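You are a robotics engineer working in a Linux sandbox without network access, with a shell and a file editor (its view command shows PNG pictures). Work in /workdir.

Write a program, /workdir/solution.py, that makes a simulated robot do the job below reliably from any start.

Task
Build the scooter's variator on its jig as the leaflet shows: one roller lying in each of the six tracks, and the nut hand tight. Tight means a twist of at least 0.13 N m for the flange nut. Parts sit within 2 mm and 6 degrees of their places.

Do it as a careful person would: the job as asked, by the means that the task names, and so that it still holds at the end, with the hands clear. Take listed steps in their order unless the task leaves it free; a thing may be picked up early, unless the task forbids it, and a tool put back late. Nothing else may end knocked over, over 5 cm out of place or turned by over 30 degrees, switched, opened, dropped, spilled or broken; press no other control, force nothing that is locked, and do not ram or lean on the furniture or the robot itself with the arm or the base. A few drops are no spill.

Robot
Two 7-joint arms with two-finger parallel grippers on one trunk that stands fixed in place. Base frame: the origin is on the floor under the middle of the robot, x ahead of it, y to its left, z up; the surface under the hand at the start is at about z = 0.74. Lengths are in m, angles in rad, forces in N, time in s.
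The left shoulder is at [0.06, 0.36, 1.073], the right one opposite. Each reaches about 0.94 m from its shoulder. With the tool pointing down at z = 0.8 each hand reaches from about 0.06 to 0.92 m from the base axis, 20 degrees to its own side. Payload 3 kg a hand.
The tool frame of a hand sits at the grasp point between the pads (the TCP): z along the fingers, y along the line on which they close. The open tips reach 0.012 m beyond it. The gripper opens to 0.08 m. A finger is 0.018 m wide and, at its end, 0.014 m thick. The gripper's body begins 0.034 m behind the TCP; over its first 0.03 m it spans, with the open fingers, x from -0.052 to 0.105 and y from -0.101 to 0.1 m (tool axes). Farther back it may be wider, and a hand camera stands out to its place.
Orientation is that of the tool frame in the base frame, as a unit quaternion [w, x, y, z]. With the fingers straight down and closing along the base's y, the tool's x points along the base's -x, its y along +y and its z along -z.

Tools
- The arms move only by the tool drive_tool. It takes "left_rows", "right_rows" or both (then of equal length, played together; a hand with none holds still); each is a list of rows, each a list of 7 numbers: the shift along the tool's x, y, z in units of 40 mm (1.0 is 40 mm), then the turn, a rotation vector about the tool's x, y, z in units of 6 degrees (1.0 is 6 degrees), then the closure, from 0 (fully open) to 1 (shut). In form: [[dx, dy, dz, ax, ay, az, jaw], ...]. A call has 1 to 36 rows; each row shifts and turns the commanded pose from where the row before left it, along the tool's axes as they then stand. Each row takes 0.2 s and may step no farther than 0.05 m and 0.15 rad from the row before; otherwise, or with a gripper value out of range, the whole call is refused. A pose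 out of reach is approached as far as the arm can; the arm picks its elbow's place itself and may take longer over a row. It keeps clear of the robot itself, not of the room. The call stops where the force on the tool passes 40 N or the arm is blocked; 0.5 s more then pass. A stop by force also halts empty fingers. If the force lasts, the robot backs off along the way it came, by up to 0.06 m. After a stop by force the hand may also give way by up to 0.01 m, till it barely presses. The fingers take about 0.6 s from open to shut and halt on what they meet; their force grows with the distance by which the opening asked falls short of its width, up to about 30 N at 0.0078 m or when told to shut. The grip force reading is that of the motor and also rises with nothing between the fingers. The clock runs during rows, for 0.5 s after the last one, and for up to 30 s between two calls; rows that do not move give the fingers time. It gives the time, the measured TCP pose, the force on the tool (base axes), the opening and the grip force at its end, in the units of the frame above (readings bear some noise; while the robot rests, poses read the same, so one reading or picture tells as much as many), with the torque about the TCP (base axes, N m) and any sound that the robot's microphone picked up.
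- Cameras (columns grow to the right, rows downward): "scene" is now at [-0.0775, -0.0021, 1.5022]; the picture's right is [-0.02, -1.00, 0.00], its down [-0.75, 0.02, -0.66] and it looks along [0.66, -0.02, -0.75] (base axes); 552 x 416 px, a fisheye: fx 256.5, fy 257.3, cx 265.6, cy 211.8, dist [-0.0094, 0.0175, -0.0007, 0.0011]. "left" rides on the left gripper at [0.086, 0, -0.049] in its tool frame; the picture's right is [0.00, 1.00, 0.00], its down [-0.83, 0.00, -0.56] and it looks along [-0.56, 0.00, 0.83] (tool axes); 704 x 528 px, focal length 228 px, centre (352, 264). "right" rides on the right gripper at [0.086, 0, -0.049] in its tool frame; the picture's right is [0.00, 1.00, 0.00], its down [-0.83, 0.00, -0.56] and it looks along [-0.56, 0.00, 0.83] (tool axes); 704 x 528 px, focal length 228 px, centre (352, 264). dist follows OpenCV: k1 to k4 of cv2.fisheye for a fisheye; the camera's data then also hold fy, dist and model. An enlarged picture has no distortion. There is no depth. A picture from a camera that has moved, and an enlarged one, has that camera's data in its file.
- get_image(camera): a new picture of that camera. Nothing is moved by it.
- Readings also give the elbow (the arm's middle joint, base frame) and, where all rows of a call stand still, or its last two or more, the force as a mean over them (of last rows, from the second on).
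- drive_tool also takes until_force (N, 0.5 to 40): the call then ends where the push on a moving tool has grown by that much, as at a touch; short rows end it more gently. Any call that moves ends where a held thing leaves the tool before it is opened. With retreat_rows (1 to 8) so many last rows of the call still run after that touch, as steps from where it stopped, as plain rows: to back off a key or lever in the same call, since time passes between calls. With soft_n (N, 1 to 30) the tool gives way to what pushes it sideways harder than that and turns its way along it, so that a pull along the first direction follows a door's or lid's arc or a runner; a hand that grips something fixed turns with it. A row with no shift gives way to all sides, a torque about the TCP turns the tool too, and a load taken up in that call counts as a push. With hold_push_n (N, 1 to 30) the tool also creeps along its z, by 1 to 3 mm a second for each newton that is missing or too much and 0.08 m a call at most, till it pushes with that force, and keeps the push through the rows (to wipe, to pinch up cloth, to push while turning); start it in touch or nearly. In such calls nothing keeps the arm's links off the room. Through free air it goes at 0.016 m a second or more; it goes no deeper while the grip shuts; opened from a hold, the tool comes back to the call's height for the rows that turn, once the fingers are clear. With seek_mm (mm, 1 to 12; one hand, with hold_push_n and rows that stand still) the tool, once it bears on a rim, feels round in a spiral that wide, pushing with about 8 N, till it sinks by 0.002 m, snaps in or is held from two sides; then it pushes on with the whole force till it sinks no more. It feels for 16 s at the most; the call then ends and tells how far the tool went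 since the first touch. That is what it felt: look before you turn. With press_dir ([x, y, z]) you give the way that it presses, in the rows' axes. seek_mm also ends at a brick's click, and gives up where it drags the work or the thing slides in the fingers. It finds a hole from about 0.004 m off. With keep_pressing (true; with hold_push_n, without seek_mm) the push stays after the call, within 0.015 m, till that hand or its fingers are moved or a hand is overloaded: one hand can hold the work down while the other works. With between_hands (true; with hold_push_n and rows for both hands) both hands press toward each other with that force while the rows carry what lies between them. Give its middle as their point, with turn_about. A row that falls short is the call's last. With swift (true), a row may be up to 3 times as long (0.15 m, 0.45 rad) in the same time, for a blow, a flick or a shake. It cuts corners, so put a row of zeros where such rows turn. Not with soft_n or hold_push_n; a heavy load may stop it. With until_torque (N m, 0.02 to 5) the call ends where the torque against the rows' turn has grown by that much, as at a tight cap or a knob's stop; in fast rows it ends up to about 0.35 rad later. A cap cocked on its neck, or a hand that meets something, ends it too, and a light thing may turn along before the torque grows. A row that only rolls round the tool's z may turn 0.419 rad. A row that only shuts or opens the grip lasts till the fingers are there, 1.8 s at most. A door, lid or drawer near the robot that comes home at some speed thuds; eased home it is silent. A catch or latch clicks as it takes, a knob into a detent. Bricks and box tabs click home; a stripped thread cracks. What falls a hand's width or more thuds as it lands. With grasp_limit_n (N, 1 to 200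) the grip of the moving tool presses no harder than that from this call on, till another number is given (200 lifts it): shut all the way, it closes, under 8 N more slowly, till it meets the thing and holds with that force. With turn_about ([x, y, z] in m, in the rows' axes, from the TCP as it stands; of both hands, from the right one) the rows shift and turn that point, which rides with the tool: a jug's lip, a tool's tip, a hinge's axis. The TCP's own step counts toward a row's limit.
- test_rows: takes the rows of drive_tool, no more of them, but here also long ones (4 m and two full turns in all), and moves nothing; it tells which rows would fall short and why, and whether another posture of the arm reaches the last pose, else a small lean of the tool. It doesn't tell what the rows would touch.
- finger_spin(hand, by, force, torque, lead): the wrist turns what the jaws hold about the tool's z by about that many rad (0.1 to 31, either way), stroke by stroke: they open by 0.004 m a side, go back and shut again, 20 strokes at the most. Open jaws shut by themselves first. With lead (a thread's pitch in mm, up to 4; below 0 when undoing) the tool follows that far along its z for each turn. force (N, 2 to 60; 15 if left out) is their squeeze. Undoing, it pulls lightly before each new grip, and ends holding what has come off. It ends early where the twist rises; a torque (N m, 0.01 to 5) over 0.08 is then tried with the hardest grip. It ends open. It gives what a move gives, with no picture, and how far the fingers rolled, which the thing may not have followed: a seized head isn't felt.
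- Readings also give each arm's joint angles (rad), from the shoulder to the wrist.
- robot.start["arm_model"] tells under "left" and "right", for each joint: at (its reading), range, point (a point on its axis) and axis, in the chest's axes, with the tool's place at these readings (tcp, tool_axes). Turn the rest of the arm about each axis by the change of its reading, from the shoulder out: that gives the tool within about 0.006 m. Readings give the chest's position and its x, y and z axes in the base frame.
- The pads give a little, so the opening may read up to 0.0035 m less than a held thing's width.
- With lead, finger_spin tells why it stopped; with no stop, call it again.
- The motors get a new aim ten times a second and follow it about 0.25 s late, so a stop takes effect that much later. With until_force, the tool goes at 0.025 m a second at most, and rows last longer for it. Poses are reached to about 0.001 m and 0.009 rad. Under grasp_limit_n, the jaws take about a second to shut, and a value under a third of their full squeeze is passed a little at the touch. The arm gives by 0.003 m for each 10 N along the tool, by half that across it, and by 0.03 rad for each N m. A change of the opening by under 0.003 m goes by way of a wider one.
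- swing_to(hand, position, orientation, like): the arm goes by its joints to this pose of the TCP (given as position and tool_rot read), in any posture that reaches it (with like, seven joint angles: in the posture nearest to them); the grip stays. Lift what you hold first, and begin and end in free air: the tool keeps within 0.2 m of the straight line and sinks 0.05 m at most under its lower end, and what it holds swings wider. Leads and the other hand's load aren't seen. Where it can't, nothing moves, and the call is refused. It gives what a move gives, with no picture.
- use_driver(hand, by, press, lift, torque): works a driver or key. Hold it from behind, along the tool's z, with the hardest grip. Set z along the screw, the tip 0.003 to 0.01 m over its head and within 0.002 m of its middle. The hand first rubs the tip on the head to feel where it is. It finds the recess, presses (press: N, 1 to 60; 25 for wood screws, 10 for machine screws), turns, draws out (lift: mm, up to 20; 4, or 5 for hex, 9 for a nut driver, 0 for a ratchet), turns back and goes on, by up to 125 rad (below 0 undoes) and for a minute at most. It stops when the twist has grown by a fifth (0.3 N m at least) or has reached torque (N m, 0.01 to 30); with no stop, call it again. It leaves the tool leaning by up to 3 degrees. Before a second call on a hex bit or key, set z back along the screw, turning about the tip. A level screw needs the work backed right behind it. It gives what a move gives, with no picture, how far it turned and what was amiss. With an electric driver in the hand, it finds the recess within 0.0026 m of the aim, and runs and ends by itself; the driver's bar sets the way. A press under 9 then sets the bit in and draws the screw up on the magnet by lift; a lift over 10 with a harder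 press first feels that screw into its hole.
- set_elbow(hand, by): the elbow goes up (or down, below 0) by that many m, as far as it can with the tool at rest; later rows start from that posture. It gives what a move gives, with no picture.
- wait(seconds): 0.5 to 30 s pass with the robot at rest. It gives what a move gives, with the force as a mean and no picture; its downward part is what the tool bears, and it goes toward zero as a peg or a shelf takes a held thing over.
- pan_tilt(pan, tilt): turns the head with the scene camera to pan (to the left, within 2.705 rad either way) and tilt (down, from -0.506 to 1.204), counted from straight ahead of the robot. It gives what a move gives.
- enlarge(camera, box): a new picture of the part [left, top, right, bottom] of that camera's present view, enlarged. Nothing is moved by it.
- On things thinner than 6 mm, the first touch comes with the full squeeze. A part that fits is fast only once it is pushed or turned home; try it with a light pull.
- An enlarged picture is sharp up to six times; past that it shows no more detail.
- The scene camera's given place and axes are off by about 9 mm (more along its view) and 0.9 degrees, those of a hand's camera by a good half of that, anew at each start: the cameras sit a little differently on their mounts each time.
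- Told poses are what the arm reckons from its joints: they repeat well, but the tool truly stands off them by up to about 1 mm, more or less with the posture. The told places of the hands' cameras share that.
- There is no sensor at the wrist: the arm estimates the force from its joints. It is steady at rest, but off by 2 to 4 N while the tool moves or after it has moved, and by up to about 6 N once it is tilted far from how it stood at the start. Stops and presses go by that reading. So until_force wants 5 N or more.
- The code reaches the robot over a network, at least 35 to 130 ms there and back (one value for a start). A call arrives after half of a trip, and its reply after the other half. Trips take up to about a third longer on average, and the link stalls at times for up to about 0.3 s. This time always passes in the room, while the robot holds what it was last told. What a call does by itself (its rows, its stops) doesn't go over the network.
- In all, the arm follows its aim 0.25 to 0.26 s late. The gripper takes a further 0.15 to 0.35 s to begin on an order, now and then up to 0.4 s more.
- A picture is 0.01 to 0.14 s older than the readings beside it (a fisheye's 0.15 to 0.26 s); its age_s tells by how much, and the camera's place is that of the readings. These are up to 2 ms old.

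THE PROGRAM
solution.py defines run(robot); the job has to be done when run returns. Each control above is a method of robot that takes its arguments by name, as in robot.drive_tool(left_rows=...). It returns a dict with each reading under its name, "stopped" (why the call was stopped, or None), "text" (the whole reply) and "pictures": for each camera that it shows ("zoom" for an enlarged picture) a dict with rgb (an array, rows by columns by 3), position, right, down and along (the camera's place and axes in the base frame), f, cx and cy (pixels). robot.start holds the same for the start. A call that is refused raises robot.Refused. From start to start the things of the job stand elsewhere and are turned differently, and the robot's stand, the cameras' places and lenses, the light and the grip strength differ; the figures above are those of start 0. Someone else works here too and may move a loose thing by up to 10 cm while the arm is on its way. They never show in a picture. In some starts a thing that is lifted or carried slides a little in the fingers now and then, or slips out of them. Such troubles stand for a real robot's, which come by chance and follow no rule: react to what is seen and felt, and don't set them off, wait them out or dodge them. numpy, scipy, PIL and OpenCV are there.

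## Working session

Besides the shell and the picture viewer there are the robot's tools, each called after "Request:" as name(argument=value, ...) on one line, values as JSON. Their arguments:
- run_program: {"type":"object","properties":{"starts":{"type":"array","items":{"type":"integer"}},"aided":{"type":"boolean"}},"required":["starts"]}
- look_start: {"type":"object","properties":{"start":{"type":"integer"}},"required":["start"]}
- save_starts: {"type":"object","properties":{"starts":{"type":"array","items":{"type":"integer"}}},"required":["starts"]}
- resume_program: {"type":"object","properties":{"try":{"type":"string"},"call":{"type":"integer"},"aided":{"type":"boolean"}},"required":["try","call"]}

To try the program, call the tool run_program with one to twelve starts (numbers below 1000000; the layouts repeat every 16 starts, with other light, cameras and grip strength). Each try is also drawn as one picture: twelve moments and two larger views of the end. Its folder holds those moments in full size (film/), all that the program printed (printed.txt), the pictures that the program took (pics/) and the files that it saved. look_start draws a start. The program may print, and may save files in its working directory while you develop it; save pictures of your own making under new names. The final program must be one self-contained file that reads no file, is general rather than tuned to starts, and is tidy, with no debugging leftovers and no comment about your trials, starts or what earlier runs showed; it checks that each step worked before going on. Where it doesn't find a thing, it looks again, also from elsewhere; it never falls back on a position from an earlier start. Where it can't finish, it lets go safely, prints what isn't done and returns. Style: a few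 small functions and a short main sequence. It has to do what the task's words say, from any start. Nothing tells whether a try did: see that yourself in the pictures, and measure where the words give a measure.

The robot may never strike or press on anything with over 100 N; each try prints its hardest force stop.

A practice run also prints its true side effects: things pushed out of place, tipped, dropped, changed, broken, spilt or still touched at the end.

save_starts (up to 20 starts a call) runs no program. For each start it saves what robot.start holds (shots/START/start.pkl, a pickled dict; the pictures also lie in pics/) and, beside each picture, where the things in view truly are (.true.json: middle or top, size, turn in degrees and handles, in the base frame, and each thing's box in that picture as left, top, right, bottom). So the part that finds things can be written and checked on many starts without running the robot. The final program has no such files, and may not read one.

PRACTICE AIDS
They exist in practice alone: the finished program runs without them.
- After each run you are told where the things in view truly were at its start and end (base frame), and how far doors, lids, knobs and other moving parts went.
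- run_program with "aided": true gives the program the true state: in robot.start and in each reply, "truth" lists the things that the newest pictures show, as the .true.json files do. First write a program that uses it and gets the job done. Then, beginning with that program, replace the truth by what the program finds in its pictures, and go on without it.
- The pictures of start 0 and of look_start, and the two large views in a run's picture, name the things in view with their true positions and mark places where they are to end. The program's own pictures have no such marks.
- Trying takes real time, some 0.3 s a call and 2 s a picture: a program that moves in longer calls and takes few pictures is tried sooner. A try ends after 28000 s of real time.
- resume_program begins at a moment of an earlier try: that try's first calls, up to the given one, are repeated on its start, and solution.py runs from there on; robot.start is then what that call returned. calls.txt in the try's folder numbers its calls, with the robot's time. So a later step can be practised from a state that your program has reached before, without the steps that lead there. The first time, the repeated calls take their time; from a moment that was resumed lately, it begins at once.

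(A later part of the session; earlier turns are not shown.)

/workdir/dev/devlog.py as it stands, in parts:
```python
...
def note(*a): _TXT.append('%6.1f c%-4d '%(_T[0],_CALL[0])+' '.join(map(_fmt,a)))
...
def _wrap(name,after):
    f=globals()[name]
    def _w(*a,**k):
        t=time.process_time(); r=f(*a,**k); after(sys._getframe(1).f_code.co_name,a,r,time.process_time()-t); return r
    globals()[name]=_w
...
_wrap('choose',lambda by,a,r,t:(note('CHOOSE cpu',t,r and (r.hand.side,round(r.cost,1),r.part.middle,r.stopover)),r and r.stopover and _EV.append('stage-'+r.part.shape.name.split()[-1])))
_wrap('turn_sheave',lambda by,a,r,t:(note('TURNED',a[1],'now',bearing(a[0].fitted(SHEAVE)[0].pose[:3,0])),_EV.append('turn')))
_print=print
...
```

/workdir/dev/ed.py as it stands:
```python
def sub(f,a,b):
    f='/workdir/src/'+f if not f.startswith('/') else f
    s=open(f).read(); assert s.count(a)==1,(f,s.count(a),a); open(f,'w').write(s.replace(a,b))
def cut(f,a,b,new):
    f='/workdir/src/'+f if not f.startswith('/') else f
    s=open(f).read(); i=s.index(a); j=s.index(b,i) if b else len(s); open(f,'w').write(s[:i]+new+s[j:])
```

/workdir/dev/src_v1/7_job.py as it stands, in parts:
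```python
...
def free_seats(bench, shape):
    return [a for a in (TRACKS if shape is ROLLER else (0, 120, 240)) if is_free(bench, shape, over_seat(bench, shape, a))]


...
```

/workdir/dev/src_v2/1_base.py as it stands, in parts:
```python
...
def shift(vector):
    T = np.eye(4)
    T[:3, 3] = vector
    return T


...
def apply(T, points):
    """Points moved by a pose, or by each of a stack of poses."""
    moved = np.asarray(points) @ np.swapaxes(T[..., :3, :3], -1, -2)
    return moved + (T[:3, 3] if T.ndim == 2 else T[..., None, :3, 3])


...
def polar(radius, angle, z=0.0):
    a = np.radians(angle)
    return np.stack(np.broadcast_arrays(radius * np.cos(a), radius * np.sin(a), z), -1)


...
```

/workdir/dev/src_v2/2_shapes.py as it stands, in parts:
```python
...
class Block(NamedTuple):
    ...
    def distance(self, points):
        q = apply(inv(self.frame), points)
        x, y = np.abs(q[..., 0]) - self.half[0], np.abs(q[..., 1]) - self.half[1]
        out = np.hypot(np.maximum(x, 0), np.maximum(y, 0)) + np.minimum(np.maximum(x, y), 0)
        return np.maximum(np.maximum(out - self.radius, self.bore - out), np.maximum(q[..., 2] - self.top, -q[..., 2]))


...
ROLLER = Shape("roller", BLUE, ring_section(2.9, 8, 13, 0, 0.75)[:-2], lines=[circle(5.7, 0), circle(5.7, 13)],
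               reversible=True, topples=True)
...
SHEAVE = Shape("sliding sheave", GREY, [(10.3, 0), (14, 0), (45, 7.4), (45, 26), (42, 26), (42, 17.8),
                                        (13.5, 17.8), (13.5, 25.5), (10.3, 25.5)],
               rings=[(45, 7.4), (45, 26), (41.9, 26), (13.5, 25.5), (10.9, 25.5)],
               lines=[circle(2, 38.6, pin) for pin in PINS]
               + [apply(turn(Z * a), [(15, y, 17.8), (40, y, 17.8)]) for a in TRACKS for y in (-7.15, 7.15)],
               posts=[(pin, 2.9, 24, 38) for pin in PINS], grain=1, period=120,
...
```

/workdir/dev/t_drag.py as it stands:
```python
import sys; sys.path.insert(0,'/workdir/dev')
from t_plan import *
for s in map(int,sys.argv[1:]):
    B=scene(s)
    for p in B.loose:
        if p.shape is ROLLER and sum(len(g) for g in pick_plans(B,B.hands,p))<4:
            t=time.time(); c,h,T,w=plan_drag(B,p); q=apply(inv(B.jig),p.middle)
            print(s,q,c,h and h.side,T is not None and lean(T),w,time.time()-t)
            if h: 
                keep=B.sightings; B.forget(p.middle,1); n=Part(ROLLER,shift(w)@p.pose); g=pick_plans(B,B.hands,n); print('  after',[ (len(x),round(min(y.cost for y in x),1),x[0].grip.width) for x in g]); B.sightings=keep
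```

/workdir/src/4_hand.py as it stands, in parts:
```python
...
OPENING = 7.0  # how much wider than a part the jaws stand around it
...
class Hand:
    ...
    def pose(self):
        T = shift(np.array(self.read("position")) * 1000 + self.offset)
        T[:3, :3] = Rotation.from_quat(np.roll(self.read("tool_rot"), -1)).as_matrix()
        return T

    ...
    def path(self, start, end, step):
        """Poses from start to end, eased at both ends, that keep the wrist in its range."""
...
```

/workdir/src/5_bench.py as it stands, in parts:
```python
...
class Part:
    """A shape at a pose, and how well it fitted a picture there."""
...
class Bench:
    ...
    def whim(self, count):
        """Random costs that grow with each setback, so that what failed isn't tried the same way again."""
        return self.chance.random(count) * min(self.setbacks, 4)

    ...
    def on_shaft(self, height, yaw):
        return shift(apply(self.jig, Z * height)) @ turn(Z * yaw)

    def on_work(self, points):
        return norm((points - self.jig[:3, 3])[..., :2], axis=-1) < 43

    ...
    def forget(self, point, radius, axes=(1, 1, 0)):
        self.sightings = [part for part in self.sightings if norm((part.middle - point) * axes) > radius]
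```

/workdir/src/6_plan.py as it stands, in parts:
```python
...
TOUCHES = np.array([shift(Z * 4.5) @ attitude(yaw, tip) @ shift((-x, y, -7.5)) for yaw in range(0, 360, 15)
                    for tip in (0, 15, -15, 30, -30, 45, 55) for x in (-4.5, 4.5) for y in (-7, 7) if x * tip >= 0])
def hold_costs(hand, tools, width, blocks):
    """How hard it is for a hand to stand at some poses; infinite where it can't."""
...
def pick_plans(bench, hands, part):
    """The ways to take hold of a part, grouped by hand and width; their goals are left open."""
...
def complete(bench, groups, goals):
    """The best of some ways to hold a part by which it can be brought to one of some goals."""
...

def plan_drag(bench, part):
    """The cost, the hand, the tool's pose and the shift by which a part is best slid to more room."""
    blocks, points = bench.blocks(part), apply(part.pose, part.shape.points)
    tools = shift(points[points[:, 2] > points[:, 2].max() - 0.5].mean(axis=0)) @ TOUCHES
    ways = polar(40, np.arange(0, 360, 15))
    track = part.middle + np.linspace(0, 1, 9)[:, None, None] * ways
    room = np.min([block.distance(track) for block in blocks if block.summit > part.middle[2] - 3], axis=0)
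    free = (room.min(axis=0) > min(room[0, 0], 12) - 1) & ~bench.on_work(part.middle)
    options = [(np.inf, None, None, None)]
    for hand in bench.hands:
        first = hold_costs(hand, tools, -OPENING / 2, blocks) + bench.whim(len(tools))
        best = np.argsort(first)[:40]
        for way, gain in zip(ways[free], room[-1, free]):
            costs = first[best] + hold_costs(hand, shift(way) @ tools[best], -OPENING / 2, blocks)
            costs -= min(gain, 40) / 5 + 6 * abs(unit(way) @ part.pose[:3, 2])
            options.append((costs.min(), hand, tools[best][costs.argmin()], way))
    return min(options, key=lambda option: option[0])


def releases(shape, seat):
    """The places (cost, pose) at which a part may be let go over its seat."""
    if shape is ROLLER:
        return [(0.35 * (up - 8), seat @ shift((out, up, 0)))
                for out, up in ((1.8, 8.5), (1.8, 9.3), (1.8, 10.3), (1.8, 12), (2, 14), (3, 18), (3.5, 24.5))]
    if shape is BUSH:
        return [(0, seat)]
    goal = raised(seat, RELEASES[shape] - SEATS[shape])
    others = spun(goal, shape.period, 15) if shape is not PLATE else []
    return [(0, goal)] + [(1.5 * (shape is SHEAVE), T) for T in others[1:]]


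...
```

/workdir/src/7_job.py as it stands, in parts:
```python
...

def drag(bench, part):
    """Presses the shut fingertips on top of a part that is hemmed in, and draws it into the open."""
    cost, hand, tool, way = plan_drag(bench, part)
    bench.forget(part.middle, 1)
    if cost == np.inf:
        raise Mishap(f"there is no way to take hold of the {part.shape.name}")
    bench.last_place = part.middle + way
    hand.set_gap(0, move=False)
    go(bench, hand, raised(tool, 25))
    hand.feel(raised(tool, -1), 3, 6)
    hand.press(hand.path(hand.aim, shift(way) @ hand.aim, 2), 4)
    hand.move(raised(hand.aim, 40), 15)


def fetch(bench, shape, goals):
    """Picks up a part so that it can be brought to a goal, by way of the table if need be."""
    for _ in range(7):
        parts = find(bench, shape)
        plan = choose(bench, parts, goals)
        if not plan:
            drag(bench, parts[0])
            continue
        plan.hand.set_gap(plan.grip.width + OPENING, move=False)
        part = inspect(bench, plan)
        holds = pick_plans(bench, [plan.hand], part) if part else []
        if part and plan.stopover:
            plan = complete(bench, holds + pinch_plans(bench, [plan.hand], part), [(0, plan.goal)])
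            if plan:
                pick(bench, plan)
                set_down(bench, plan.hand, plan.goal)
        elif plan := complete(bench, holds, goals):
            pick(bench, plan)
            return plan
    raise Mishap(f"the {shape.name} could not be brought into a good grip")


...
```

```bash
cd /workdir && export OMP_NUM_THREADS=1 && cat > /tmp/e.py <<'EOF'
import sys; sys.path.insert(0,'/workdir/dev')
from ed import *
cut('6_plan.py','def plan_drag(','def releases(','''def plan_drag(bench, part, goals):
    """The cost, the hand, the tool's pose and the shift by which a part is best slid to more room."""
    blocks, points = bench.blocks(part), apply(part.pose, part.shape.points)
    tools = shift(points[points[:, 2] > points[:, 2].max() - 0.5].mean(axis=0)) @ TOUCHES
    ways = polar(40, np.arange(0, 360, 15))
    track = part.middle + np.linspace(0, 1, 9)[:, None, None] * ways
    room = np.min([block.distance(track) for block in blocks if block.summit > part.middle[2] - 3], axis=0)
    options = [(np.inf, None, None, None)]
    for way in ways[(room.min(axis=0) > min(room[0, 0], 12) - 1) & ~bench.on_work(part.middle)]:
        onward = complete(bench, pick_plans(bench, bench.hands, Part(part.shape, shift(way) @ part.pose)), goals)
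        for hand in bench.hands:
            costs = sum(hold_costs(hand, shift(s * way) @ tools, -OPENING / 2, blocks) for s in (0, 1))
            costs += (onward.cost if onward else 25) - abs(way @ part.pose[:3, 2]) / 4 + bench.whim(len(tools))
            options.append((costs.min(), hand, tools[costs.argmin()], way))
    return min(options, key=lambda option: option[0])


''')
sub('7_job.py','def drag(bench, part):','def drag(bench, part, goals):')
sub('7_job.py','''    cost, hand, tool, way = plan_drag(bench, part)
    bench.forget(part.middle, 1)
''','''    bench.forget(part.middle, 1)
    cost, hand, tool, way = plan_drag(bench, part, goals)
''')
sub('7_job.py','drag(bench, parts[0])','drag(bench, parts[0], goals)')
sub('/workdir/dev/t_drag.py',"t=time.time(); c,h,T,w=plan_drag(B,p)","keep=B.sightings; B.forget(p.middle,1); B.built=[Part(SHEAVE,B.on_shaft(49.2,62))]; t=time.time(); c,h,T,w=plan_drag(B,p,[g for seat in B.free_seats(ROLLER) for g in releases(ROLLER,seat)]); B.sightings=keep")
sub('/workdir/dev/devlog.py',"_wrap('turn_sheave'","_wrap('plan_drag',lambda by,a,r,t:(note('DRAG',t,r[0],r[3]),_EV.append('drag')))\n_wrap('turn_sheave'")
EOF
python3 /tmp/e.py; python3 dev/t_drag.py 5 10 14 1 0; bash dev/mk.sh
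```

```text
import 0.6822426319122314 {'dark shim': 110, 'bright washer': 110, 'steel sleeve': 170, 'sliding sheave': 52, 'ramp plate': 328, 'guide bush': 661, 'flange nut': 478, 'pin': 55, 'roller': 184}
5 [  42.74 -207.3     7.91] 20.692055888235572 right 30/30 [ 0. 40.  0.] 0.7402348518371582
  after []
10 [  44.83 -200.85    7.89] 1.025953967419925 right 30/30 [10.35 38.64  0.  ] 0.3170640468597412
  after [(13, np.float64(2.4), 13)]
14 [  11.75 -330.98   19.96] 6.352799664066595 right 15/-15 [-28.28  28.28   0.  ] 2.0805559158325195
  after [(13, np.float64(3.8), 13)]
1 [-187.09 -263.81    6.45] 26.847854752681318 right 15/15 [-10.35  38.64   0.  ] 1.972334861755371
  after [(59, np.float64(0.9), 16), (71, np.float64(1.7), 16)]
1 [  40.32 -155.81    7.91] -1.1014691055531718 right 15/15 [28.28 28.28  0.  ] 1.7456989288330078
  after [(14, np.float64(2.8), 13)]
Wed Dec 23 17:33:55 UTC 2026
```

Request:
run_program(starts=[96,97,98,99,100,101,102,103,104,106,107,111])

```text
start 96: the program ran to its end; ended at 464 s after 207 calls; force stops 0; side effects: none; picture: runs/028_start96/film.png
truly, at the start (base frame, m): dark shim middle [0.554, 0.353, 0.763], turned -86.0 degrees; steel sleeve middle [0.658, 0.434, 0.754], turned 30.0 degrees; sliding sheave middle [0.656, 0.33, 0.771], turned -86.0 degrees; ramp plate middle [0.661, 0.195, 0.77], turned -86.0 degrees; bright washer middle [0.563, 0.224, 0.763], turned -86.0 degrees; roller weight middle [0.511, -0.388, 0.748], turned 154.0 degrees; roller weight middle [0.524, -0.195, 0.748], turned -29.0 degrees; roller weight middle [0.606, -0.306, 0.76], turned 102.0 degrees; roller weight middle [0.739, -0.196, 0.76], turned 149.0 degrees; roller weight middle [0.52, -0.35, 0.748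], turned 170.0 degrees; roller weight middle [0.706, -0.304, 0.76], turned 156.0 degrees; guide bush middle [0.564, -0.299, 0.759], turned 157.0 degrees; guide bush middle [0.671, -0.122, 0.747], turned -77.0 degrees; guide bush middle [0.551, -0.096, 0.747], turned 28.0 degrees; flange nut middle [0.614, 0.061, 0.747], turned -14.0 degrees; sheave board middle [0.621, 0.257, 0.753], turned -86.0 degrees
truly, at the end (base frame, m): dark shim middle [0.715, -0.01, 0.788], turned 128.0 degrees; steel sleeve middle [0.715, -0.01, 0.803], turned -80.0 degrees; sliding sheave middle [0.715, -0.011, 0.808], turned -110.0 degrees; ramp plate middle [0.661, 0.195, 0.77], turned -86.0 degrees; bright washer middle [0.563, 0.224, 0.763], turned -86.0 degrees; roller weight middle [0.732, -0.032, 0.811], turned 87.0 degrees; roller weight middle [0.524, -0.195, 0.748], turned -29.0 degrees; roller weight middle [0.606, -0.306, 0.76], turned 102.0 degrees; roller weight middle [0.739, -0.196, 0.76], turned 149.0 degrees; roller weight middle [0.723, 0.014, 0.811], turned -105.0 degrees; roller weight middle [0.706, -0.304, 0.76], turned 156.0 degrees; guide bush middle [0.564, -0.299, 0.759], turned 157.0 degrees; guide bush middle [0.671, -0.122, 0.747], turned -77.0 degrees; guide bush middle [0.551, -0.096, 0.747], turned 28.0 degrees; flange nut middle [0.614, 0.061, 0.747], turned -14.0 degrees; roller board middle [0.64, -0.285, 0.749], turned -90.0 degrees
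sim 464 real 695 cpu 60 [240 Setback: the roller does not sit in its place.] stage-roller [285 Setback: the fingers missed the roller.] stage-roller [338 Setback: the fingers missed the roller.] drag [359 Setback: there is no way to take hold of the roller.] drag [383 Setback: there is no way to take hold of the roller.] drag [407 Setback: there is no way to take hold of the roller.] drag [431 Setback: there is no way to take hold of the roller.] drag [455 Setback: there is no way to take hold of the roller.] [455 Not done: the nut is not tight; parts not built in: roller (6), ramp plate (1), guide bush (3), bright washer ]

start 97: the program ran to its end; ended at 600 s after 263 calls; force stops 0; side effects: none; picture: runs/028_start97/film.png
truly, at the start (base frame, m): dark shim middle [0.63, 0.365, 0.763], turned -90.0 degrees; steel sleeve middle [0.733, 0.404, 0.766], turned 103.0 degrees; sliding sheave middle [0.73, 0.335, 0.772], turned -90.0 degrees; ramp plate middle [0.726, 0.2, 0.771], turned -90.0 degrees; bright washer middle [0.63, 0.235, 0.763], turned -90.0 degrees; roller weight middle [0.644, -0.29, 0.76], turned 129.0 degrees; roller weight middle [0.72, -0.257, 0.76], turned 50.0 degrees; roller weight middle [0.617, -0.44, 0.746], turned 150.0 degrees; roller weight middle [0.579, -0.274, 0.746], turned -98.0 degrees; roller weight middle [0.571, -0.29, 0.746], turned -118.0 degrees; roller weight middle [0.807, -0.167, 0.748], turned 134.0 degrees; guide bush middle [0.628, 0.002, 0.747], turned -99.0 degrees; guide bush middle [0.692, -0.171, 0.759], turned -84.0 degrees; guide bush middle [0.638, -0.051, 0.747], turned 93.0 degrees; flange nut middle [0.57, 0.18, 0.747], turned -168.0 degrees; sheave board middle [0.69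, 0.265, 0.753], turned -90.0 degrees
truly, at the end (base frame, m): dark shim middle [0.765, -0.01, 0.788], turned 93.0 degrees; steel sleeve middle [0.765, -0.01, 0.803], turned -14.0 degrees; sliding sheave middle [0.765, -0.009, 0.808], turned -93.0 degrees; ramp plate middle [0.725, 0.201, 0.771], turned -90.0 degrees; bright washer middle [0.63, 0.235, 0.764], turned -90.0 degrees; roller weight middle [0.747, -0.02, 0.807], turned -151.0 degrees; roller weight middle [0.765, -0.031, 0.807], turned -92.0 degrees; roller weight middle [0.617, -0.44, 0.746], turned 150.0 degrees; roller weight middle [0.579, -0.274, 0.746], turned -98.0 degrees; roller weight middle [0.571, -0.29, 0.746], turned -118.0 degrees; roller weight middle [0.745, 0.003, 0.811], turned 161.0 degrees; guide bush middle [0.628, 0.002, 0.747], turned -99.0 degrees; guide bush middle [0.692, -0.171, 0.759], turned -84.0 degrees; guide bush middle [0.638, -0.051, 0.747], turned 93.0 degrees; flange nut middle [0.57, 0.18, 0.747], turned -168.0 degrees; roller board middle [0.69, -0.285, 0.749], turned -90.0 degrees
sim 600 real 880 cpu 101 [180 Setback: the sliding sheave has slipped out of the fingers.] [392 Setback: something is in the way of the fingers at the roller.] [473 Setback: the roller does not sit in its place.] drag [492 Setback: there is no way to take hold of the roller.] drag [512 Setback: there is no way to take hold of the roller.] drag [531 Setback: there is no way to take hold of the roller.] drag [551 Setback: there is no way to take hold of the roller.] drag [570 Setback: there is no way to take hold of the roller.] drag [590 Setback: there is no way to take hold of the roller.] [590 Not done: the nut is not tight; parts not built in: roller (4), ramp plate (1), guide bush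 (3), bright washer ]

start 98: the program ran to its end; ended at 963 s after 473 calls; force stops 0; side effects: none; picture: runs/028_start98/film.png
truly, at the start (base frame, m): dark shim middle [0.61, 0.309, 0.763], turned -90.0 degrees; steel sleeve middle [0.597, 0.409, 0.754], turned 156.0 degrees; sliding sheave middle [0.719, 0.38, 0.762], turned 174.0 degrees; ramp plate middle [0.706, 0.143, 0.77], turned -90.0 degrees; bright washer middle [0.61, 0.179, 0.763], turned -90.0 degrees; roller weight middle [0.569, -0.274, 0.748], turned -99.0 degrees; roller weight middle [0.611, -0.372, 0.76], turned -1.0 degrees; roller weight middle [0.828, -0.228, 0.748], turned -70.0 degrees; roller weight middle [0.586, -0.516, 0.748], turned -88.0 degrees; roller weight middle [0.714, -0.219, 0.76], turned -133.0 degrees; roller weight middle [0.562, -0.228, 0.748], turned -131.0 degrees; guide bush middle [0.696, -0.289, 0.759], turned -88.0 degrees; guide bush middle [0.544, -0.395, 0.747], turned -165.0 degrees; guide bush middle [0.74, -0.185, 0.747], turned -3.0 degrees; flange nut middle [0.819, 0.115, 0.747], turned -79.0 degrees; roller board middle [0.69, -0.335, 0.749], turned -90.0 degrees
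truly, at the end (base frame, m): dark shim middle [0.765, -0.06, 0.788], turned 101.0 degrees; steel sleeve middle [0.765, -0.059, 0.803], turned -15.0 degrees; sliding sheave middle [0.765, -0.059, 0.808], turned 31.0 degrees; ramp plate middle [0.767, -0.056, 0.823], turned 150.0 degrees; bright washer middle [0.765, -0.06, 0.831], turned -135.0 degrees; roller weight middle [0.784, -0.07, 0.807], turned 150.0 degrees; roller weight middle [0.747, -0.048, 0.807], turned 152.0 degrees; roller weight middle [0.784, -0.048, 0.807], turned -147.0 degrees; roller weight middle [0.765, -0.081, 0.807], turned 88.0 degrees; roller weight middle [0.747, -0.07, 0.807], turned -149.0 degrees; roller weight middle [0.764, -0.038, 0.807], turned -89.0 degrees; guide bush middle [0.732, -0.059, 0.821], turned 7.0 degrees; guide bush middle [0.782, -0.087, 0.821], turned -37.0 degrees; guide bush middle [0.782, -0.03, 0.821], turned -1.0 degrees; flange nut middle [0.765, -0.06, 0.839], turned -77.0 degrees; roller board middle [0.69, -0.335, 0.749], turned -90.0 degrees
sim 963 real 2014 cpu 77 [210 Setback: the fingers missed the roller.] [366 Setback: something is in the way of the fingers at the track.] [613 Setback: the guide bush does not go down.] nudge-bush nudge-bush turn

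start 99: the program ran to its end; ended at 931 s after 424 calls; force stops 1, the hardest at 48 N; side effects: none; picture: runs/028_start99/film.png
truly, at the start (base frame, m): dark shim middle [0.68, 0.365, 0.763], turned -90.0 degrees; steel sleeve middle [0.75, 0.433, 0.754], turned -23.0 degrees; sliding sheave middle [0.78, 0.335, 0.772], turned -90.0 degrees; ramp plate middle [0.776, 0.2, 0.771], turned -90.0 degrees; bright washer middle [0.68, 0.235, 0.763], turned -90.0 degrees; roller weight middle [0.679, -0.454, 0.748], turned -125.0 degrees; roller weight middle [0.656, -0.396, 0.76], turned 80.0 degrees; roller weight middle [0.675, -0.171, 0.76], turned 37.0 degrees; roller weight middle [0.768, -0.153, 0.76], turned -26.0 degrees; roller weight middle [0.632, -0.434, 0.748], turned 179.0 degrees; roller weight middle [0.609, -0.287, 0.748], turned -120.0 degrees; guide bush middle [0.714, -0.247, 0.759], turned 178.0 degrees; guide bush middle [0.705, -0.119, 0.747], turned -148.0 degrees; guide bush middle [0.712, -0.299, 0.759], turned -13.0 degrees; flange nut middle [0.599, 0.095, 0.747], turned -168.0 degrees; sheave board middle [0.74, 0.265, 0.753], turned -90.0 degrees
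truly, at the end (base frame, m): dark shim middle [0.815, -0.01, 0.788], turned 161.0 degrees; steel sleeve middle [0.815, -0.01, 0.803], turned -152.0 degrees; sliding sheave middle [0.816, -0.011, 0.808], turned -88.0 degrees; ramp plate middle [0.817, -0.014, 0.823], turned 32.0 degrees; bright washer middle [0.815, -0.01, 0.831], turned 95.0 degrees; roller weight middle [0.798, -0.022, 0.807], turned 32.0 degrees; roller weight middle [0.815, 0.011, 0.807], turned -88.0 degrees; roller weight middle [0.797, 0.0, 0.807], turned 152.0 degrees; roller weight middle [0.816, -0.032, 0.807], turned -87.0 degrees; guide bush middle [0.833, -0.039, 0.822], turned 23.0 degrees; guide bush middle [0.831, 0.018, 0.822], turned -9.0 degrees; guide bush middle [0.783, -0.012, 0.822], turned 156.0 degrees; flange nut middle [0.66, -0.024, 0.747], turned 20.0 degrees
sim 931 real 1354 cpu 82 turn turn turn nudge-bush turn turn turn [740 Setback: the flange nut has slipped out of the fingers.] stage-nut [832 Setback: the flange nut has shifted in the fingers.] [836 Setback: the right hand was stopped: stopped in row 13 (right hand): the force on the tool passed its limit at] [838 Setback: the robot refused a call: it found no way there; nothing moved.] drag [858 Setback: there is no way to take hold of the flange nut.] drag [867 Setback: there is no way to take hold of the flange nut.] [906 Setback: the flange nut has slipped out of the fingers.] drag [922 Setback: there is no way to take hold of the flange nut.] [922 Not done: the nut is not tight; parts not built in: flange nut (1).]

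start 100: the program ran to its end; ended at 456 s after 214 calls; force stops 0; side effects: none; picture: runs/028_start100/film.png
truly, at the start (base frame, m): dark shim middle [0.68, 0.415, 0.763], turned -90.0 degrees; steel sleeve middle [0.618, 0.254, 0.754], turned 94.0 degrees; sliding sheave middle [0.76, 0.488, 0.762], turned -100.0 degrees; ramp plate middle [0.776, 0.25, 0.771], turned -90.0 degrees; bright washer middle [0.68, 0.285, 0.763], turned -90.0 degrees; roller weight middle [0.756, -0.41, 0.748], turned -109.0 degrees; roller weight middle [0.604, -0.093, 0.748], turned 36.0 degrees; roller weight middle [0.771, -0.372, 0.76], turned -8.0 degrees; roller weight middle [0.658, -0.132, 0.76], turned -46.0 degrees; roller weight middle [0.658, -0.023, 0.748], turned 7.0 degrees; roller weight middle [0.713, -0.08, 0.748], turned -18.0 degrees; guide bush middle [0.595, -0.256, 0.747], turned 14.0 degrees; guide bush middle [0.711, -0.118, 0.759], turned -139.0 degrees; guide bush middle [0.791, -0.06, 0.747], turned -172.0 degrees; flange nut middle [0.61, -0.012, 0.747], turned 0.0 degrees; sheave board middle [0.74, 0.315, 0.753], turned -90.0 degrees
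truly, at the end (base frame, m): dark shim middle [0.815, 0.04, 0.788], turned 89.0 degrees; steel sleeve middle [0.815, 0.04, 0.803], turned -88.0 degrees; sliding sheave middle [0.815, 0.04, 0.808], turned 150.0 degrees; ramp plate middle [0.776, 0.25, 0.771], turned -90.0 degrees; bright washer middle [0.68, 0.285, 0.763], turned -90.0 degrees; roller weight middle [0.756, -0.41, 0.748], turned -109.0 degrees; roller weight middle [0.797, 0.028, 0.807], turned 31.0 degrees; roller weight middle [0.836, 0.053, 0.811], turned 48.0 degrees; roller weight middle [0.834, 0.029, 0.807], turned -29.0 degrees; roller weight middle [0.796, 0.05, 0.807], turned -29.0 degrees; roller weight middle [0.713, -0.08, 0.748], turned -18.0 degrees; guide bush middle [0.595, -0.256, 0.747], turned 14.0 degrees; guide bush middle [0.711, -0.118, 0.759], turned -139.0 degrees; guide bush middle [0.791, -0.06, 0.747], turned -172.0 degrees; flange nut middle [0.61, -0.012, 0.747], turned 0.0 degrees
sim 456 real 688 cpu 40 [311 Setback: the roller does not sit in its place.] drag [330 Setback: there is no way to take hold of the roller.] drag [350 Setback: there is no way to take hold of the roller.] drag [369 Setback: there is no way to take hold of the roller.] drag [388 Setback: there is no way to take hold of the roller.] drag [407 Setback: there is no way to take hold of the roller.] drag [426 Setback: there is no way to take hold of the roller.] drag [446 Setback: there is no way to take hold of the roller.] [446 Not done: the nut is not tight; parts not built in: roller (3), ramp plate (1), guide bush (3), bright washer ]

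start 101: the program ran to its end; ended at 466 s after 227 calls; force stops 0; side effects: none; picture: runs/028_start101/film.png
truly, at the start (base frame, m): dark shim middle [0.576, 0.369, 0.763], turned -95.0 degrees; steel sleeve middle [0.664, 0.109, 0.754], turned -98.0 degrees; sliding sheave middle [0.566, 0.456, 0.759], turned 163.0 degrees; ramp plate middle [0.658, 0.197, 0.77], turned -95.0 degrees; bright washer middle [0.565, 0.239, 0.763], turned -95.0 degrees; roller weight middle [0.618, -0.02, 0.748], turned -26.0 degrees; roller weight middle [0.549, -0.372, 0.76], turned -48.0 degrees; roller weight middle [0.648, -0.349, 0.76], turned 177.0 degrees; roller weight middle [0.75, -0.216, 0.748], turned -153.0 degrees; roller weight middle [0.507, -0.226, 0.748], turned 8.0 degrees; roller weight middle [0.71, -0.422, 0.76], turned 6.0 degrees; guide bush middle [0.493, -0.269, 0.747], turned 57.0 degrees; guide bush middle [0.499, -0.005, 0.747], turned -47.0 degrees; guide bush middle [0.507, -0.378, 0.747], turned -116.0 degrees; flange nut middle [0.705, 0.414, 0.75], turned 176.0 degrees; roller board middle [0.64, -0.285, 0.749], turned -90.0 degrees
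truly, at the end (base frame, m): dark shim middle [0.715, -0.01, 0.788], turned 130.0 degrees; steel sleeve middle [0.715, -0.01, 0.803], turned -85.0 degrees; sliding sheave middle [0.715, -0.01, 0.808], turned 152.0 degrees; ramp plate middle [0.658, 0.197, 0.77], turned -95.0 degrees; bright washer middle [0.565, 0.239, 0.763], turned -95.0 degrees; roller weight middle [0.618, -0.02, 0.748], turned -26.0 degrees; roller weight middle [0.694, 0.0, 0.811], turned 165.0 degrees; roller weight middle [0.696, -0.021, 0.807], turned -149.0 degrees; roller weight middle [0.75, -0.216, 0.748], turned -153.0 degrees; roller weight middle [0.714, 0.012, 0.807], turned -89.0 degrees; roller weight middle [0.71, -0.422, 0.76], turned 6.0 degrees; guide bush middle [0.493, -0.269, 0.747], turned 57.0 degrees; guide bush middle [0.499, -0.005, 0.747], turned -47.0 degrees; guide bush middle [0.507, -0.378, 0.747], turned -116.0 degrees; flange nut middle [0.705, 0.414, 0.75], turned 176.0 degrees; roller board middle [0.64, -0.285, 0.749], turned -90.0 degrees
sim 466 real 641 cpu 41 nudge-shim [287 Setback: the roller does not sit in its place.] drag [311 Setback: there is no way to take hold of the roller.] drag [335 Setback: there is no way to take hold of the roller.] drag [360 Setback: there is no way to take hold of the roller.] drag [384 Setback: there is no way to take hold of the roller.] drag [408 Setback: there is no way to take hold of the roller.] drag [433 Setback: there is no way to take hold of the roller.] drag [457 Setback: there is no way to take hold of the roller.] [457 Not done: the nut is not tight; parts not built in: roller (4), ramp plate (1), guide bush (3), bright washer ]

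start 102: the program ran to its end; ended at 545 s after 237 calls; force stops 0; side effects: none; picture: runs/028_start102/film.png
truly, at the start (base frame, m): dark shim middle [0.68, 0.265, 0.763], turned -90.0 degrees; steel sleeve middle [0.679, 0.351, 0.754], turned -8.0 degrees; sliding sheave middle [0.762, 0.337, 0.762], turned -19.0 degrees; ramp plate middle [0.776, 0.1, 0.771], turned -90.0 degrees; bright washer middle [0.68, 0.135, 0.763], turned -90.0 degrees; roller weight middle [0.664, -0.052, 0.748], turned 28.0 degrees; roller weight middle [0.633, -0.551, 0.748], turned -121.0 degrees; roller weight middle [0.752, -0.339, 0.76], turned 46.0 degrees; roller weight middle [0.62, -0.243, 0.748], turned 170.0 degrees; roller weight middle [0.754, -0.488, 0.76], turned 177.0 degrees; roller weight middle [0.697, -0.212, 0.748], turned 133.0 degrees; guide bush middle [0.816, -0.261, 0.759], turned -36.0 degrees; guide bush middle [0.653, -0.093, 0.747], turned -109.0 degrees; guide bush middle [0.596, -0.492, 0.747], turned -73.0 degrees; flange nut middle [0.687, -0.13, 0.747], turned -167.0 degrees; sheave board middle [0.74, 0.165, 0.753], turned -90.0 degrees
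truly, at the end (base frame, m): dark shim middle [0.815, -0.11, 0.788], turned 123.0 degrees; steel sleeve middle [0.815, -0.11, 0.803], turned 82.0 degrees; sliding sheave middle [0.815, -0.11, 0.808], turned 32.0 degrees; ramp plate middle [0.776, 0.1, 0.771], turned -90.0 degrees; bright washer middle [0.68, 0.135, 0.763], turned -90.0 degrees; roller weight middle [0.815, -0.132, 0.807], turned 94.0 degrees; roller weight middle [0.633, -0.551, 0.748], turned -121.0 degrees; roller weight middle [0.796, -0.1, 0.807], turned 152.0 degrees; roller weight middle [0.836, -0.121, 0.811], turned -15.0 degrees; roller weight middle [0.797, -0.121, 0.807], turned -148.0 degrees; roller weight middle [0.697, -0.212, 0.748], turned 133.0 degrees; guide bush middle [0.816, -0.261, 0.759], turned -36.0 degrees; guide bush middle [0.653, -0.093, 0.747], turned -109.0 degrees; guide bush middle [0.596, -0.492, 0.747], turned -73.0 degrees; flange nut middle [0.687, -0.13, 0.747], turned -167.0 degrees; roller board middle [0.74, -0.385, 0.749], turned -90.0 degrees
sim 545 real 740 cpu 51 nudge-sleeve stage-sheave [253 Setback: the fingers missed the roller.] [409 Setback: the roller does not sit in its place.] drag [427 Setback: there is no way to take hold of the roller.] drag [445 Setback: there is no way to take hold of the roller.] drag [463 Setback: there is no way to take hold of the roller.] drag [481 Setback: there is no way to take hold of the roller.] drag [499 Setback: there is no way to take hold of the roller.] drag [517 Setback: there is no way to take hold of the roller.] drag [536 Setback: there is no way to take hold of the roller.] [536 Not done: the nut is not tight; parts not built in: roller (3), ramp plate (1), guide bush (3), bright washer ]

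start 103: the program ran to its end; ended at 566 s after 282 calls; force stops 0; side effects: none; picture: runs/028_start103/film.png
truly, at the start (base frame, m): dark shim middle [0.53, 0.415, 0.763], turned -90.0 degrees; steel sleeve middle [0.508, 0.024, 0.754], turned 41.0 degrees; sliding sheave middle [0.63, 0.385, 0.772], turned -90.0 degrees; ramp plate middle [0.626, 0.25, 0.771], turned -90.0 degrees; bright washer middle [0.53, 0.285, 0.763], turned -90.0 degrees; roller weight middle [0.457, 0.07, 0.748], turned -174.0 degrees; roller weight middle [0.475, -0.25, 0.748], turned -59.0 degrees; roller weight middle [0.467, -0.331, 0.748], turned 45.0 degrees; roller weight middle [0.573, -0.326, 0.76], turned -2.0 degrees; roller weight middle [0.67, -0.22, 0.76], turned 1.0 degrees; roller weight middle [0.548, -0.397, 0.748], turned -51.0 degrees; guide bush middle [0.456, -0.179, 0.747], turned 26.0 degrees; guide bush middle [0.62, -0.099, 0.759], turned -14.0 degrees; guide bush middle [0.539, -0.372, 0.759], turned -80.0 degrees; flange nut middle [0.457, 0.305, 0.747], turned -20.0 degrees; roller board middle [0.59, -0.235, 0.749], turned -90.0 degrees
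truly, at the end (base frame, m): dark shim middle [0.665, 0.04, 0.788], turned -131.0 degrees; steel sleeve middle [0.665, 0.04, 0.803], turned 40.0 degrees; sliding sheave middle [0.664, 0.04, 0.808], turned -87.0 degrees; ramp plate middle [0.626, 0.25, 0.771], turned -90.0 degrees; bright washer middle [0.53, 0.285, 0.763], turned -90.0 degrees; roller weight middle [0.682, 0.052, 0.807], turned -146.0 degrees; roller weight middle [0.645, 0.028, 0.811], turned -149.0 degrees; roller weight middle [0.683, 0.03, 0.807], turned -27.0 degrees; roller weight middle [0.663, 0.062, 0.807], turned 93.0 degrees; roller weight middle [0.665, 0.019, 0.807], turned 94.0 degrees; roller weight middle [0.645, 0.05, 0.807], turned -25.0 degrees; guide bush middle [0.456, -0.179, 0.747], turned 26.0 degrees; guide bush middle [0.62, -0.099, 0.759], turned -14.0 degrees; guide bush middle [0.539, -0.372, 0.759], turned -80.0 degrees; flange nut middle [0.457, 0.305, 0.747], turned -20.0 degrees; sheave board middle [0.59, 0.315, 0.753], turned -90.0 degrees
sim 566 real 810 cpu 56 [361 Setback: something is in the way of the fingers at the track.] [414 Setback: the roller does not sit in its place.] drag [438 Setback: there is no way to take hold of the roller.] drag [462 Setback: there is no way to take hold of the roller.] drag [486 Setback: there is no way to take hold of the roller.] drag [509 Setback: there is no way to take hold of the roller.] drag [533 Setback: there is no way to take hold of the roller.] drag [556 Setback: there is no way to take hold of the roller.] [556 Not done: the nut is not tight; parts not built in: roller (1), ramp plate (1), guide bush (3), bright washer ]

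start 104: the program ran to its end; ended at 814 s after 351 calls; force stops 0; side effects: none; picture: runs/028_start104/film.png
truly, at the start (base frame, m): dark shim middle [0.569, 0.307, 0.763], turned -93.0 degrees; steel sleeve middle [0.51, -0.064, 0.754], turned 24.0 degrees; sliding sheave middle [0.668, 0.272, 0.771], turned -93.0 degrees; ramp plate middle [0.657, 0.137, 0.77], turned -93.0 degrees; bright washer middle [0.563, 0.177, 0.763], turned -93.0 degrees; roller weight middle [0.651, -0.416, 0.76], turned -115.0 degrees; roller weight middle [0.549, -0.403, 0.76], turned -123.0 degrees; roller weight middle [0.504, -0.436, 0.748], turned -179.0 degrees; roller weight middle [0.597, -0.247, 0.76], turned 0.0 degrees; roller weight middle [0.77, -0.274, 0.748], turned -116.0 degrees; roller weight middle [0.613, -0.563, 0.748], turned -90.0 degrees; guide bush middle [0.572, -0.495, 0.759], turned -114.0 degrees; guide bush middle [0.667, -0.554, 0.747], turned 18.0 degrees; guide bush middle [0.517, -0.286, 0.747], turned 88.0 degrees; flange nut middle [0.572, -0.2, 0.747], turned -100.0 degrees; roller board middle [0.64, -0.385, 0.749], turned -90.0 degrees
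truly, at the end (base frame, m): dark shim middle [0.715, -0.11, 0.788], turned 91.0 degrees; steel sleeve middle [0.715, -0.11, 0.803], turned 1.0 degrees; sliding sheave middle [0.715, -0.11, 0.808], turned 134.0 degrees; ramp plate middle [0.657, 0.137, 0.77], turned -93.0 degrees; bright washer middle [0.563, 0.177, 0.763], turned -93.0 degrees; roller weight middle [0.73, -0.125, 0.807], turned 134.0 degrees; roller weight middle [0.694, -0.115, 0.807], turned -166.0 degrees; roller weight middle [0.721, -0.089, 0.807], turned -104.0 degrees; roller weight middle [0.709, -0.131, 0.807], turned 75.0 degrees; roller weight middle [0.738, -0.104, 0.811], turned -151.0 degrees; roller weight middle [0.7, -0.095, 0.807], turned -45.0 degrees; guide bush middle [0.572, -0.495, 0.759], turned -114.0 degrees; guide bush middle [0.667, -0.554, 0.747], turned 18.0 degrees; guide bush middle [0.517, -0.286, 0.747], turned 88.0 degrees; flange nut middle [0.572, -0.2, 0.747], turned -100.0 degrees; roller board middle [0.64, -0.385, 0.749], turned -90.0 degrees
sim 814 real 1040 cpu 104 [268 Setback: the roller does not sit in its place.] stage-roller [307 Setback: the fingers missed the roller.] stage-roller [342 Setback: something is in the way of the fingers at the roller.] stage-roller [379 Setback: the fingers missed the roller.] stage-roller stage-roller [635 Setback: the roller does not sit in its place.] drag [659 Setback: there is no way to take hold of the roller.] drag [683 Setback: there is no way to take hold of the roller.] drag [707 Setback: there is no way to take hold of the roller.] drag [731 Setback: there is no way to take hold of the roller.] drag [755 Setback: there is no way to take hold of the roller.] drag [780 Setback: there is no way to take hold of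 the roller.] drag [804 Setback: there is no way to take hold of the roller.] [804 Not done: the nut is not tight; parts not built in: roller (1), ramp plate (1), guide bush (3), bright washer ]

start 106: the program ran to its end; ended at 634 s after 263 calls; force stops 0; side effects: none; picture: runs/028_start106/film.png
truly, at the start (base frame, m): dark shim middle [0.658, 0.252, 0.763], turned -90.0 degrees; steel sleeve middle [0.656, -0.039, 0.754], turned -22.0 degrees; sliding sheave middle [0.758, 0.222, 0.771], turned -90.0 degrees; ramp plate middle [0.753, 0.087, 0.77], turned -90.0 degrees; bright washer middle [0.658, 0.122, 0.763], turned -90.0 degrees; roller weight middle [0.628, -0.295, 0.746], turned -90.0 degrees; roller weight middle [0.86, -0.311, 0.748], turned 160.0 degrees; roller weight middle [0.758, -0.513, 0.76], turned -51.0 degrees; roller weight middle [0.821, -0.233, 0.748], turned 73.0 degrees; roller weight middle [0.669, -0.423, 0.76], turned -180.0 degrees; roller weight middle [0.601, -0.268, 0.748], turned -130.0 degrees; guide bush middle [0.898, -0.285, 0.747], turned 82.0 degrees; guide bush middle [0.716, -0.17, 0.747], turned -95.0 degrees; guide bush middle [0.626, -0.404, 0.747], turned 68.0 degrees; flange nut middle [0.635, -0.148, 0.747], turned -137.0 degrees; sheave board middle [0.718, 0.152, 0.753], turned -90.0 degrees
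truly, at the end (base frame, m): dark shim middle [0.815, -0.11, 0.788], turned -141.0 degrees; steel sleeve middle [0.815, -0.11, 0.803], turned 115.0 degrees; sliding sheave middle [0.814, -0.11, 0.808], turned 33.0 degrees; ramp plate middle [0.753, 0.087, 0.77], turned -90.0 degrees; bright washer middle [0.658, 0.122, 0.763], turned -90.0 degrees; roller weight middle [0.835, -0.098, 0.811], turned 87.0 degrees; roller weight middle [0.86, -0.311, 0.748], turned 160.0 degrees; roller weight middle [0.795, -0.1, 0.807], turned 152.0 degrees; roller weight middle [0.833, -0.12, 0.807], turned 153.0 degrees; roller weight middle [0.796, -0.122, 0.807], turned -147.0 degrees; roller weight middle [0.815, -0.131, 0.807], turned -85.0 degrees; guide bush middle [0.898, -0.285, 0.747], turned 82.0 degrees; guide bush middle [0.716, -0.17, 0.747], turned -95.0 degrees; guide bush middle [0.626, -0.404, 0.747], turned 68.0 degrees; flange nut middle [0.635, -0.148, 0.747], turned -137.0 degrees; roller board middle [0.74, -0.385, 0.749], turned -90.0 degrees
sim 634 real 810 cpu 50 nudge-sleeve stage-sheave stage-roller stage-roller [433 Setback: the roller does not sit in its place.] drag [460 Setback: there is no way to take hold of the roller.] drag [488 Setback: there is no way to take hold of the roller.] drag [515 Setback: there is no way to take hold of the roller.] drag [543 Setback: there is no way to take hold of the roller.] drag [570 Setback: there is no way to take hold of the roller.] drag [597 Setback: there is no way to take hold of the roller.] drag [624 Setback: there is no way to take hold of the roller.] [624 Not done: the nut is not tight; parts not built in: roller (2), ramp plate (1), guide bush (3), bright washer ]

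start 107: the program ran to its end; ended at 482 s after 215 calls; force stops 0; side effects: none; picture: runs/028_start107/film.png
truly, at the start (base frame, m): dark shim middle [0.505, 0.248, 0.763], turned -84.0 degrees; steel sleeve middle [0.61, 0.346, 0.754], turned -61.0 degrees; sliding sheave middle [0.608, 0.229, 0.771], turned -84.0 degrees; ramp plate middle [0.618, 0.094, 0.77], turned -84.0 degrees; bright washer middle [0.519, 0.119, 0.763], turned -84.0 degrees; roller weight middle [0.475, -0.321, 0.748], turned -94.0 degrees; roller weight middle [0.516, -0.417, 0.76], turned 129.0 degrees; roller weight middle [0.582, -0.421, 0.76], turned -34.0 degrees; roller weight middle [0.565, -0.552, 0.746], turned 142.0 degrees; roller weight middle [0.499, -0.088, 0.748], turned -26.0 degrees; roller weight middle [0.532, -0.22, 0.748], turned -47.0 degrees; guide bush middle [0.64, -0.512, 0.759], turned 41.0 degrees; guide bush middle [0.684, -0.252, 0.759], turned -151.0 degrees; guide bush middle [0.6, -0.258, 0.759], turned -151.0 degrees; flange nut middle [0.558, -0.079, 0.747], turned 17.0 degrees; roller board middle [0.59, -0.385, 0.749], turned -90.0 degrees
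truly, at the end (base frame, m): dark shim middle [0.665, -0.11, 0.788], turned -129.0 degrees; steel sleeve middle [0.665, -0.11, 0.803], turned 128.0 degrees; sliding sheave middle [0.664, -0.109, 0.808], turned -113.0 degrees; ramp plate middle [0.618, 0.094, 0.77], turned -84.0 degrees; bright washer middle [0.519, 0.119, 0.763], turned -84.0 degrees; roller weight middle [0.475, -0.321, 0.748], turned -94.0 degrees; roller weight middle [0.691, -0.105, 0.811], turned 175.0 degrees; roller weight middle [0.656, -0.129, 0.807], turned 68.0 degrees; roller weight middle [0.565, -0.552, 0.746], turned 142.0 degrees; roller weight middle [0.499, -0.088, 0.748], turned -26.0 degrees; roller weight middle [0.532, -0.22, 0.748], turned -47.0 degrees; guide bush middle [0.64, -0.512, 0.759], turned 41.0 degrees; guide bush middle [0.684, -0.252, 0.759], turned -151.0 degrees; guide bush middle [0.6, -0.258, 0.759], turned -151.0 degrees; flange nut middle [0.558, -0.079, 0.747], turned 17.0 degrees; roller board middle [0.59, -0.385, 0.749], turned -90.0 degrees
sim 482 real 702 cpu 57 nudge-sleeve [272 Setback: the roller does not sit in its place.] stage-roller [326 Setback: the fingers missed the roller.] drag [346 Setback: there is no way to take hold of the roller.] drag [371 Setback: there is no way to take hold of the roller.] drag [397 Setback: there is no way to take hold of the roller.] drag [422 Setback: there is no way to take hold of the roller.] drag [447 Setback: there is no way to take hold of the roller.] drag [473 Setback: there is no way to take hold of the roller.] [473 Not done: the nut is not tight; parts not built in: roller (5), ramp plate (1), guide bush (3), bright washer ]

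start 111: the program ran to its end; ended at 519 s after 243 calls; force stops 0; side effects: none; picture: runs/028_start111/film.png
truly, at the start (base frame, m): dark shim middle [0.63, 0.365, 0.763], turned -90.0 degrees; steel sleeve middle [0.557, 0.416, 0.754], turned 13.0 degrees; sliding sheave middle [0.73, 0.335, 0.772], turned -90.0 degrees; ramp plate middle [0.726, 0.2, 0.771], turned -90.0 degrees; bright washer middle [0.63, 0.235, 0.763], turned -90.0 degrees; roller weight middle [0.554, -0.278, 0.748], turned 117.0 degrees; roller weight middle [0.709, -0.15, 0.76], turned -168.0 degrees; roller weight middle [0.817, -0.174, 0.748], turned 162.0 degrees; roller weight middle [0.655, 0.051, 0.748], turned 167.0 degrees; roller weight middle [0.737, -0.395, 0.76], turned 67.0 degrees; roller weight middle [0.661, -0.323, 0.76], turned 167.0 degrees; guide bush middle [0.595, -0.333, 0.759], turned 144.0 degrees; guide bush middle [0.551, -0.328, 0.747], turned -20.0 degrees; guide bush middle [0.644, -0.223, 0.759], turned 7.0 degrees; flange nut middle [0.618, 0.105, 0.747], turned -76.0 degrees; roller board middle [0.69, -0.285, 0.749], turned -90.0 degrees
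truly, at the end (base frame, m): dark shim middle [0.765, -0.01, 0.788], turned 94.0 degrees; steel sleeve middle [0.765, -0.01, 0.803], turned -178.0 degrees; sliding sheave middle [0.765, -0.01, 0.808], turned 152.0 degrees; ramp plate middle [0.726, 0.2, 0.771], turned -90.0 degrees; bright washer middle [0.63, 0.235, 0.763], turned -90.0 degrees; roller weight middle [0.766, -0.031, 0.807], turned -87.0 degrees; roller weight middle [0.747, -0.021, 0.807], turned -148.0 degrees; roller weight middle [0.784, -0.021, 0.811], turned 148.0 degrees; roller weight middle [0.746, 0.0, 0.807], turned -28.0 degrees; roller weight middle [0.737, -0.395, 0.76], turned 67.0 degrees; roller weight middle [0.699, -0.211, 0.761], turned -98.0 degrees; guide bush middle [0.595, -0.333, 0.759], turned 144.0 degrees; guide bush middle [0.551, -0.328, 0.747], turned -20.0 degrees; guide bush middle [0.644, -0.223, 0.759], turned 7.0 degrees; flange nut middle [0.618, 0.105, 0.747], turned -76.0 degrees; roller board middle [0.69, -0.285, 0.749], turned -90.0 degrees
sim 519 real 766 cpu 47 nudge-shim nudge-sleeve [255 Setback: the roller has slipped out of the fingers.] [371 Setback: the roller does not sit in its place.] drag [390 Setback: there is no way to take hold of the roller.] drag [410 Setback: there is no way to take hold of the roller.] drag [430 Setback: there is no way to take hold of the roller.] drag [450 Setback: there is no way to take hold of the roller.] drag [470 Setback: there is no way to take hold of the roller.] drag [490 Setback: there is no way to take hold of the roller.] drag [509 Setback: there is no way to take hold of the roller.] [509 Not done: the nut is not tight; parts not built in: roller (3), ramp plate (1), guide bush (3), bright washer ]
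```

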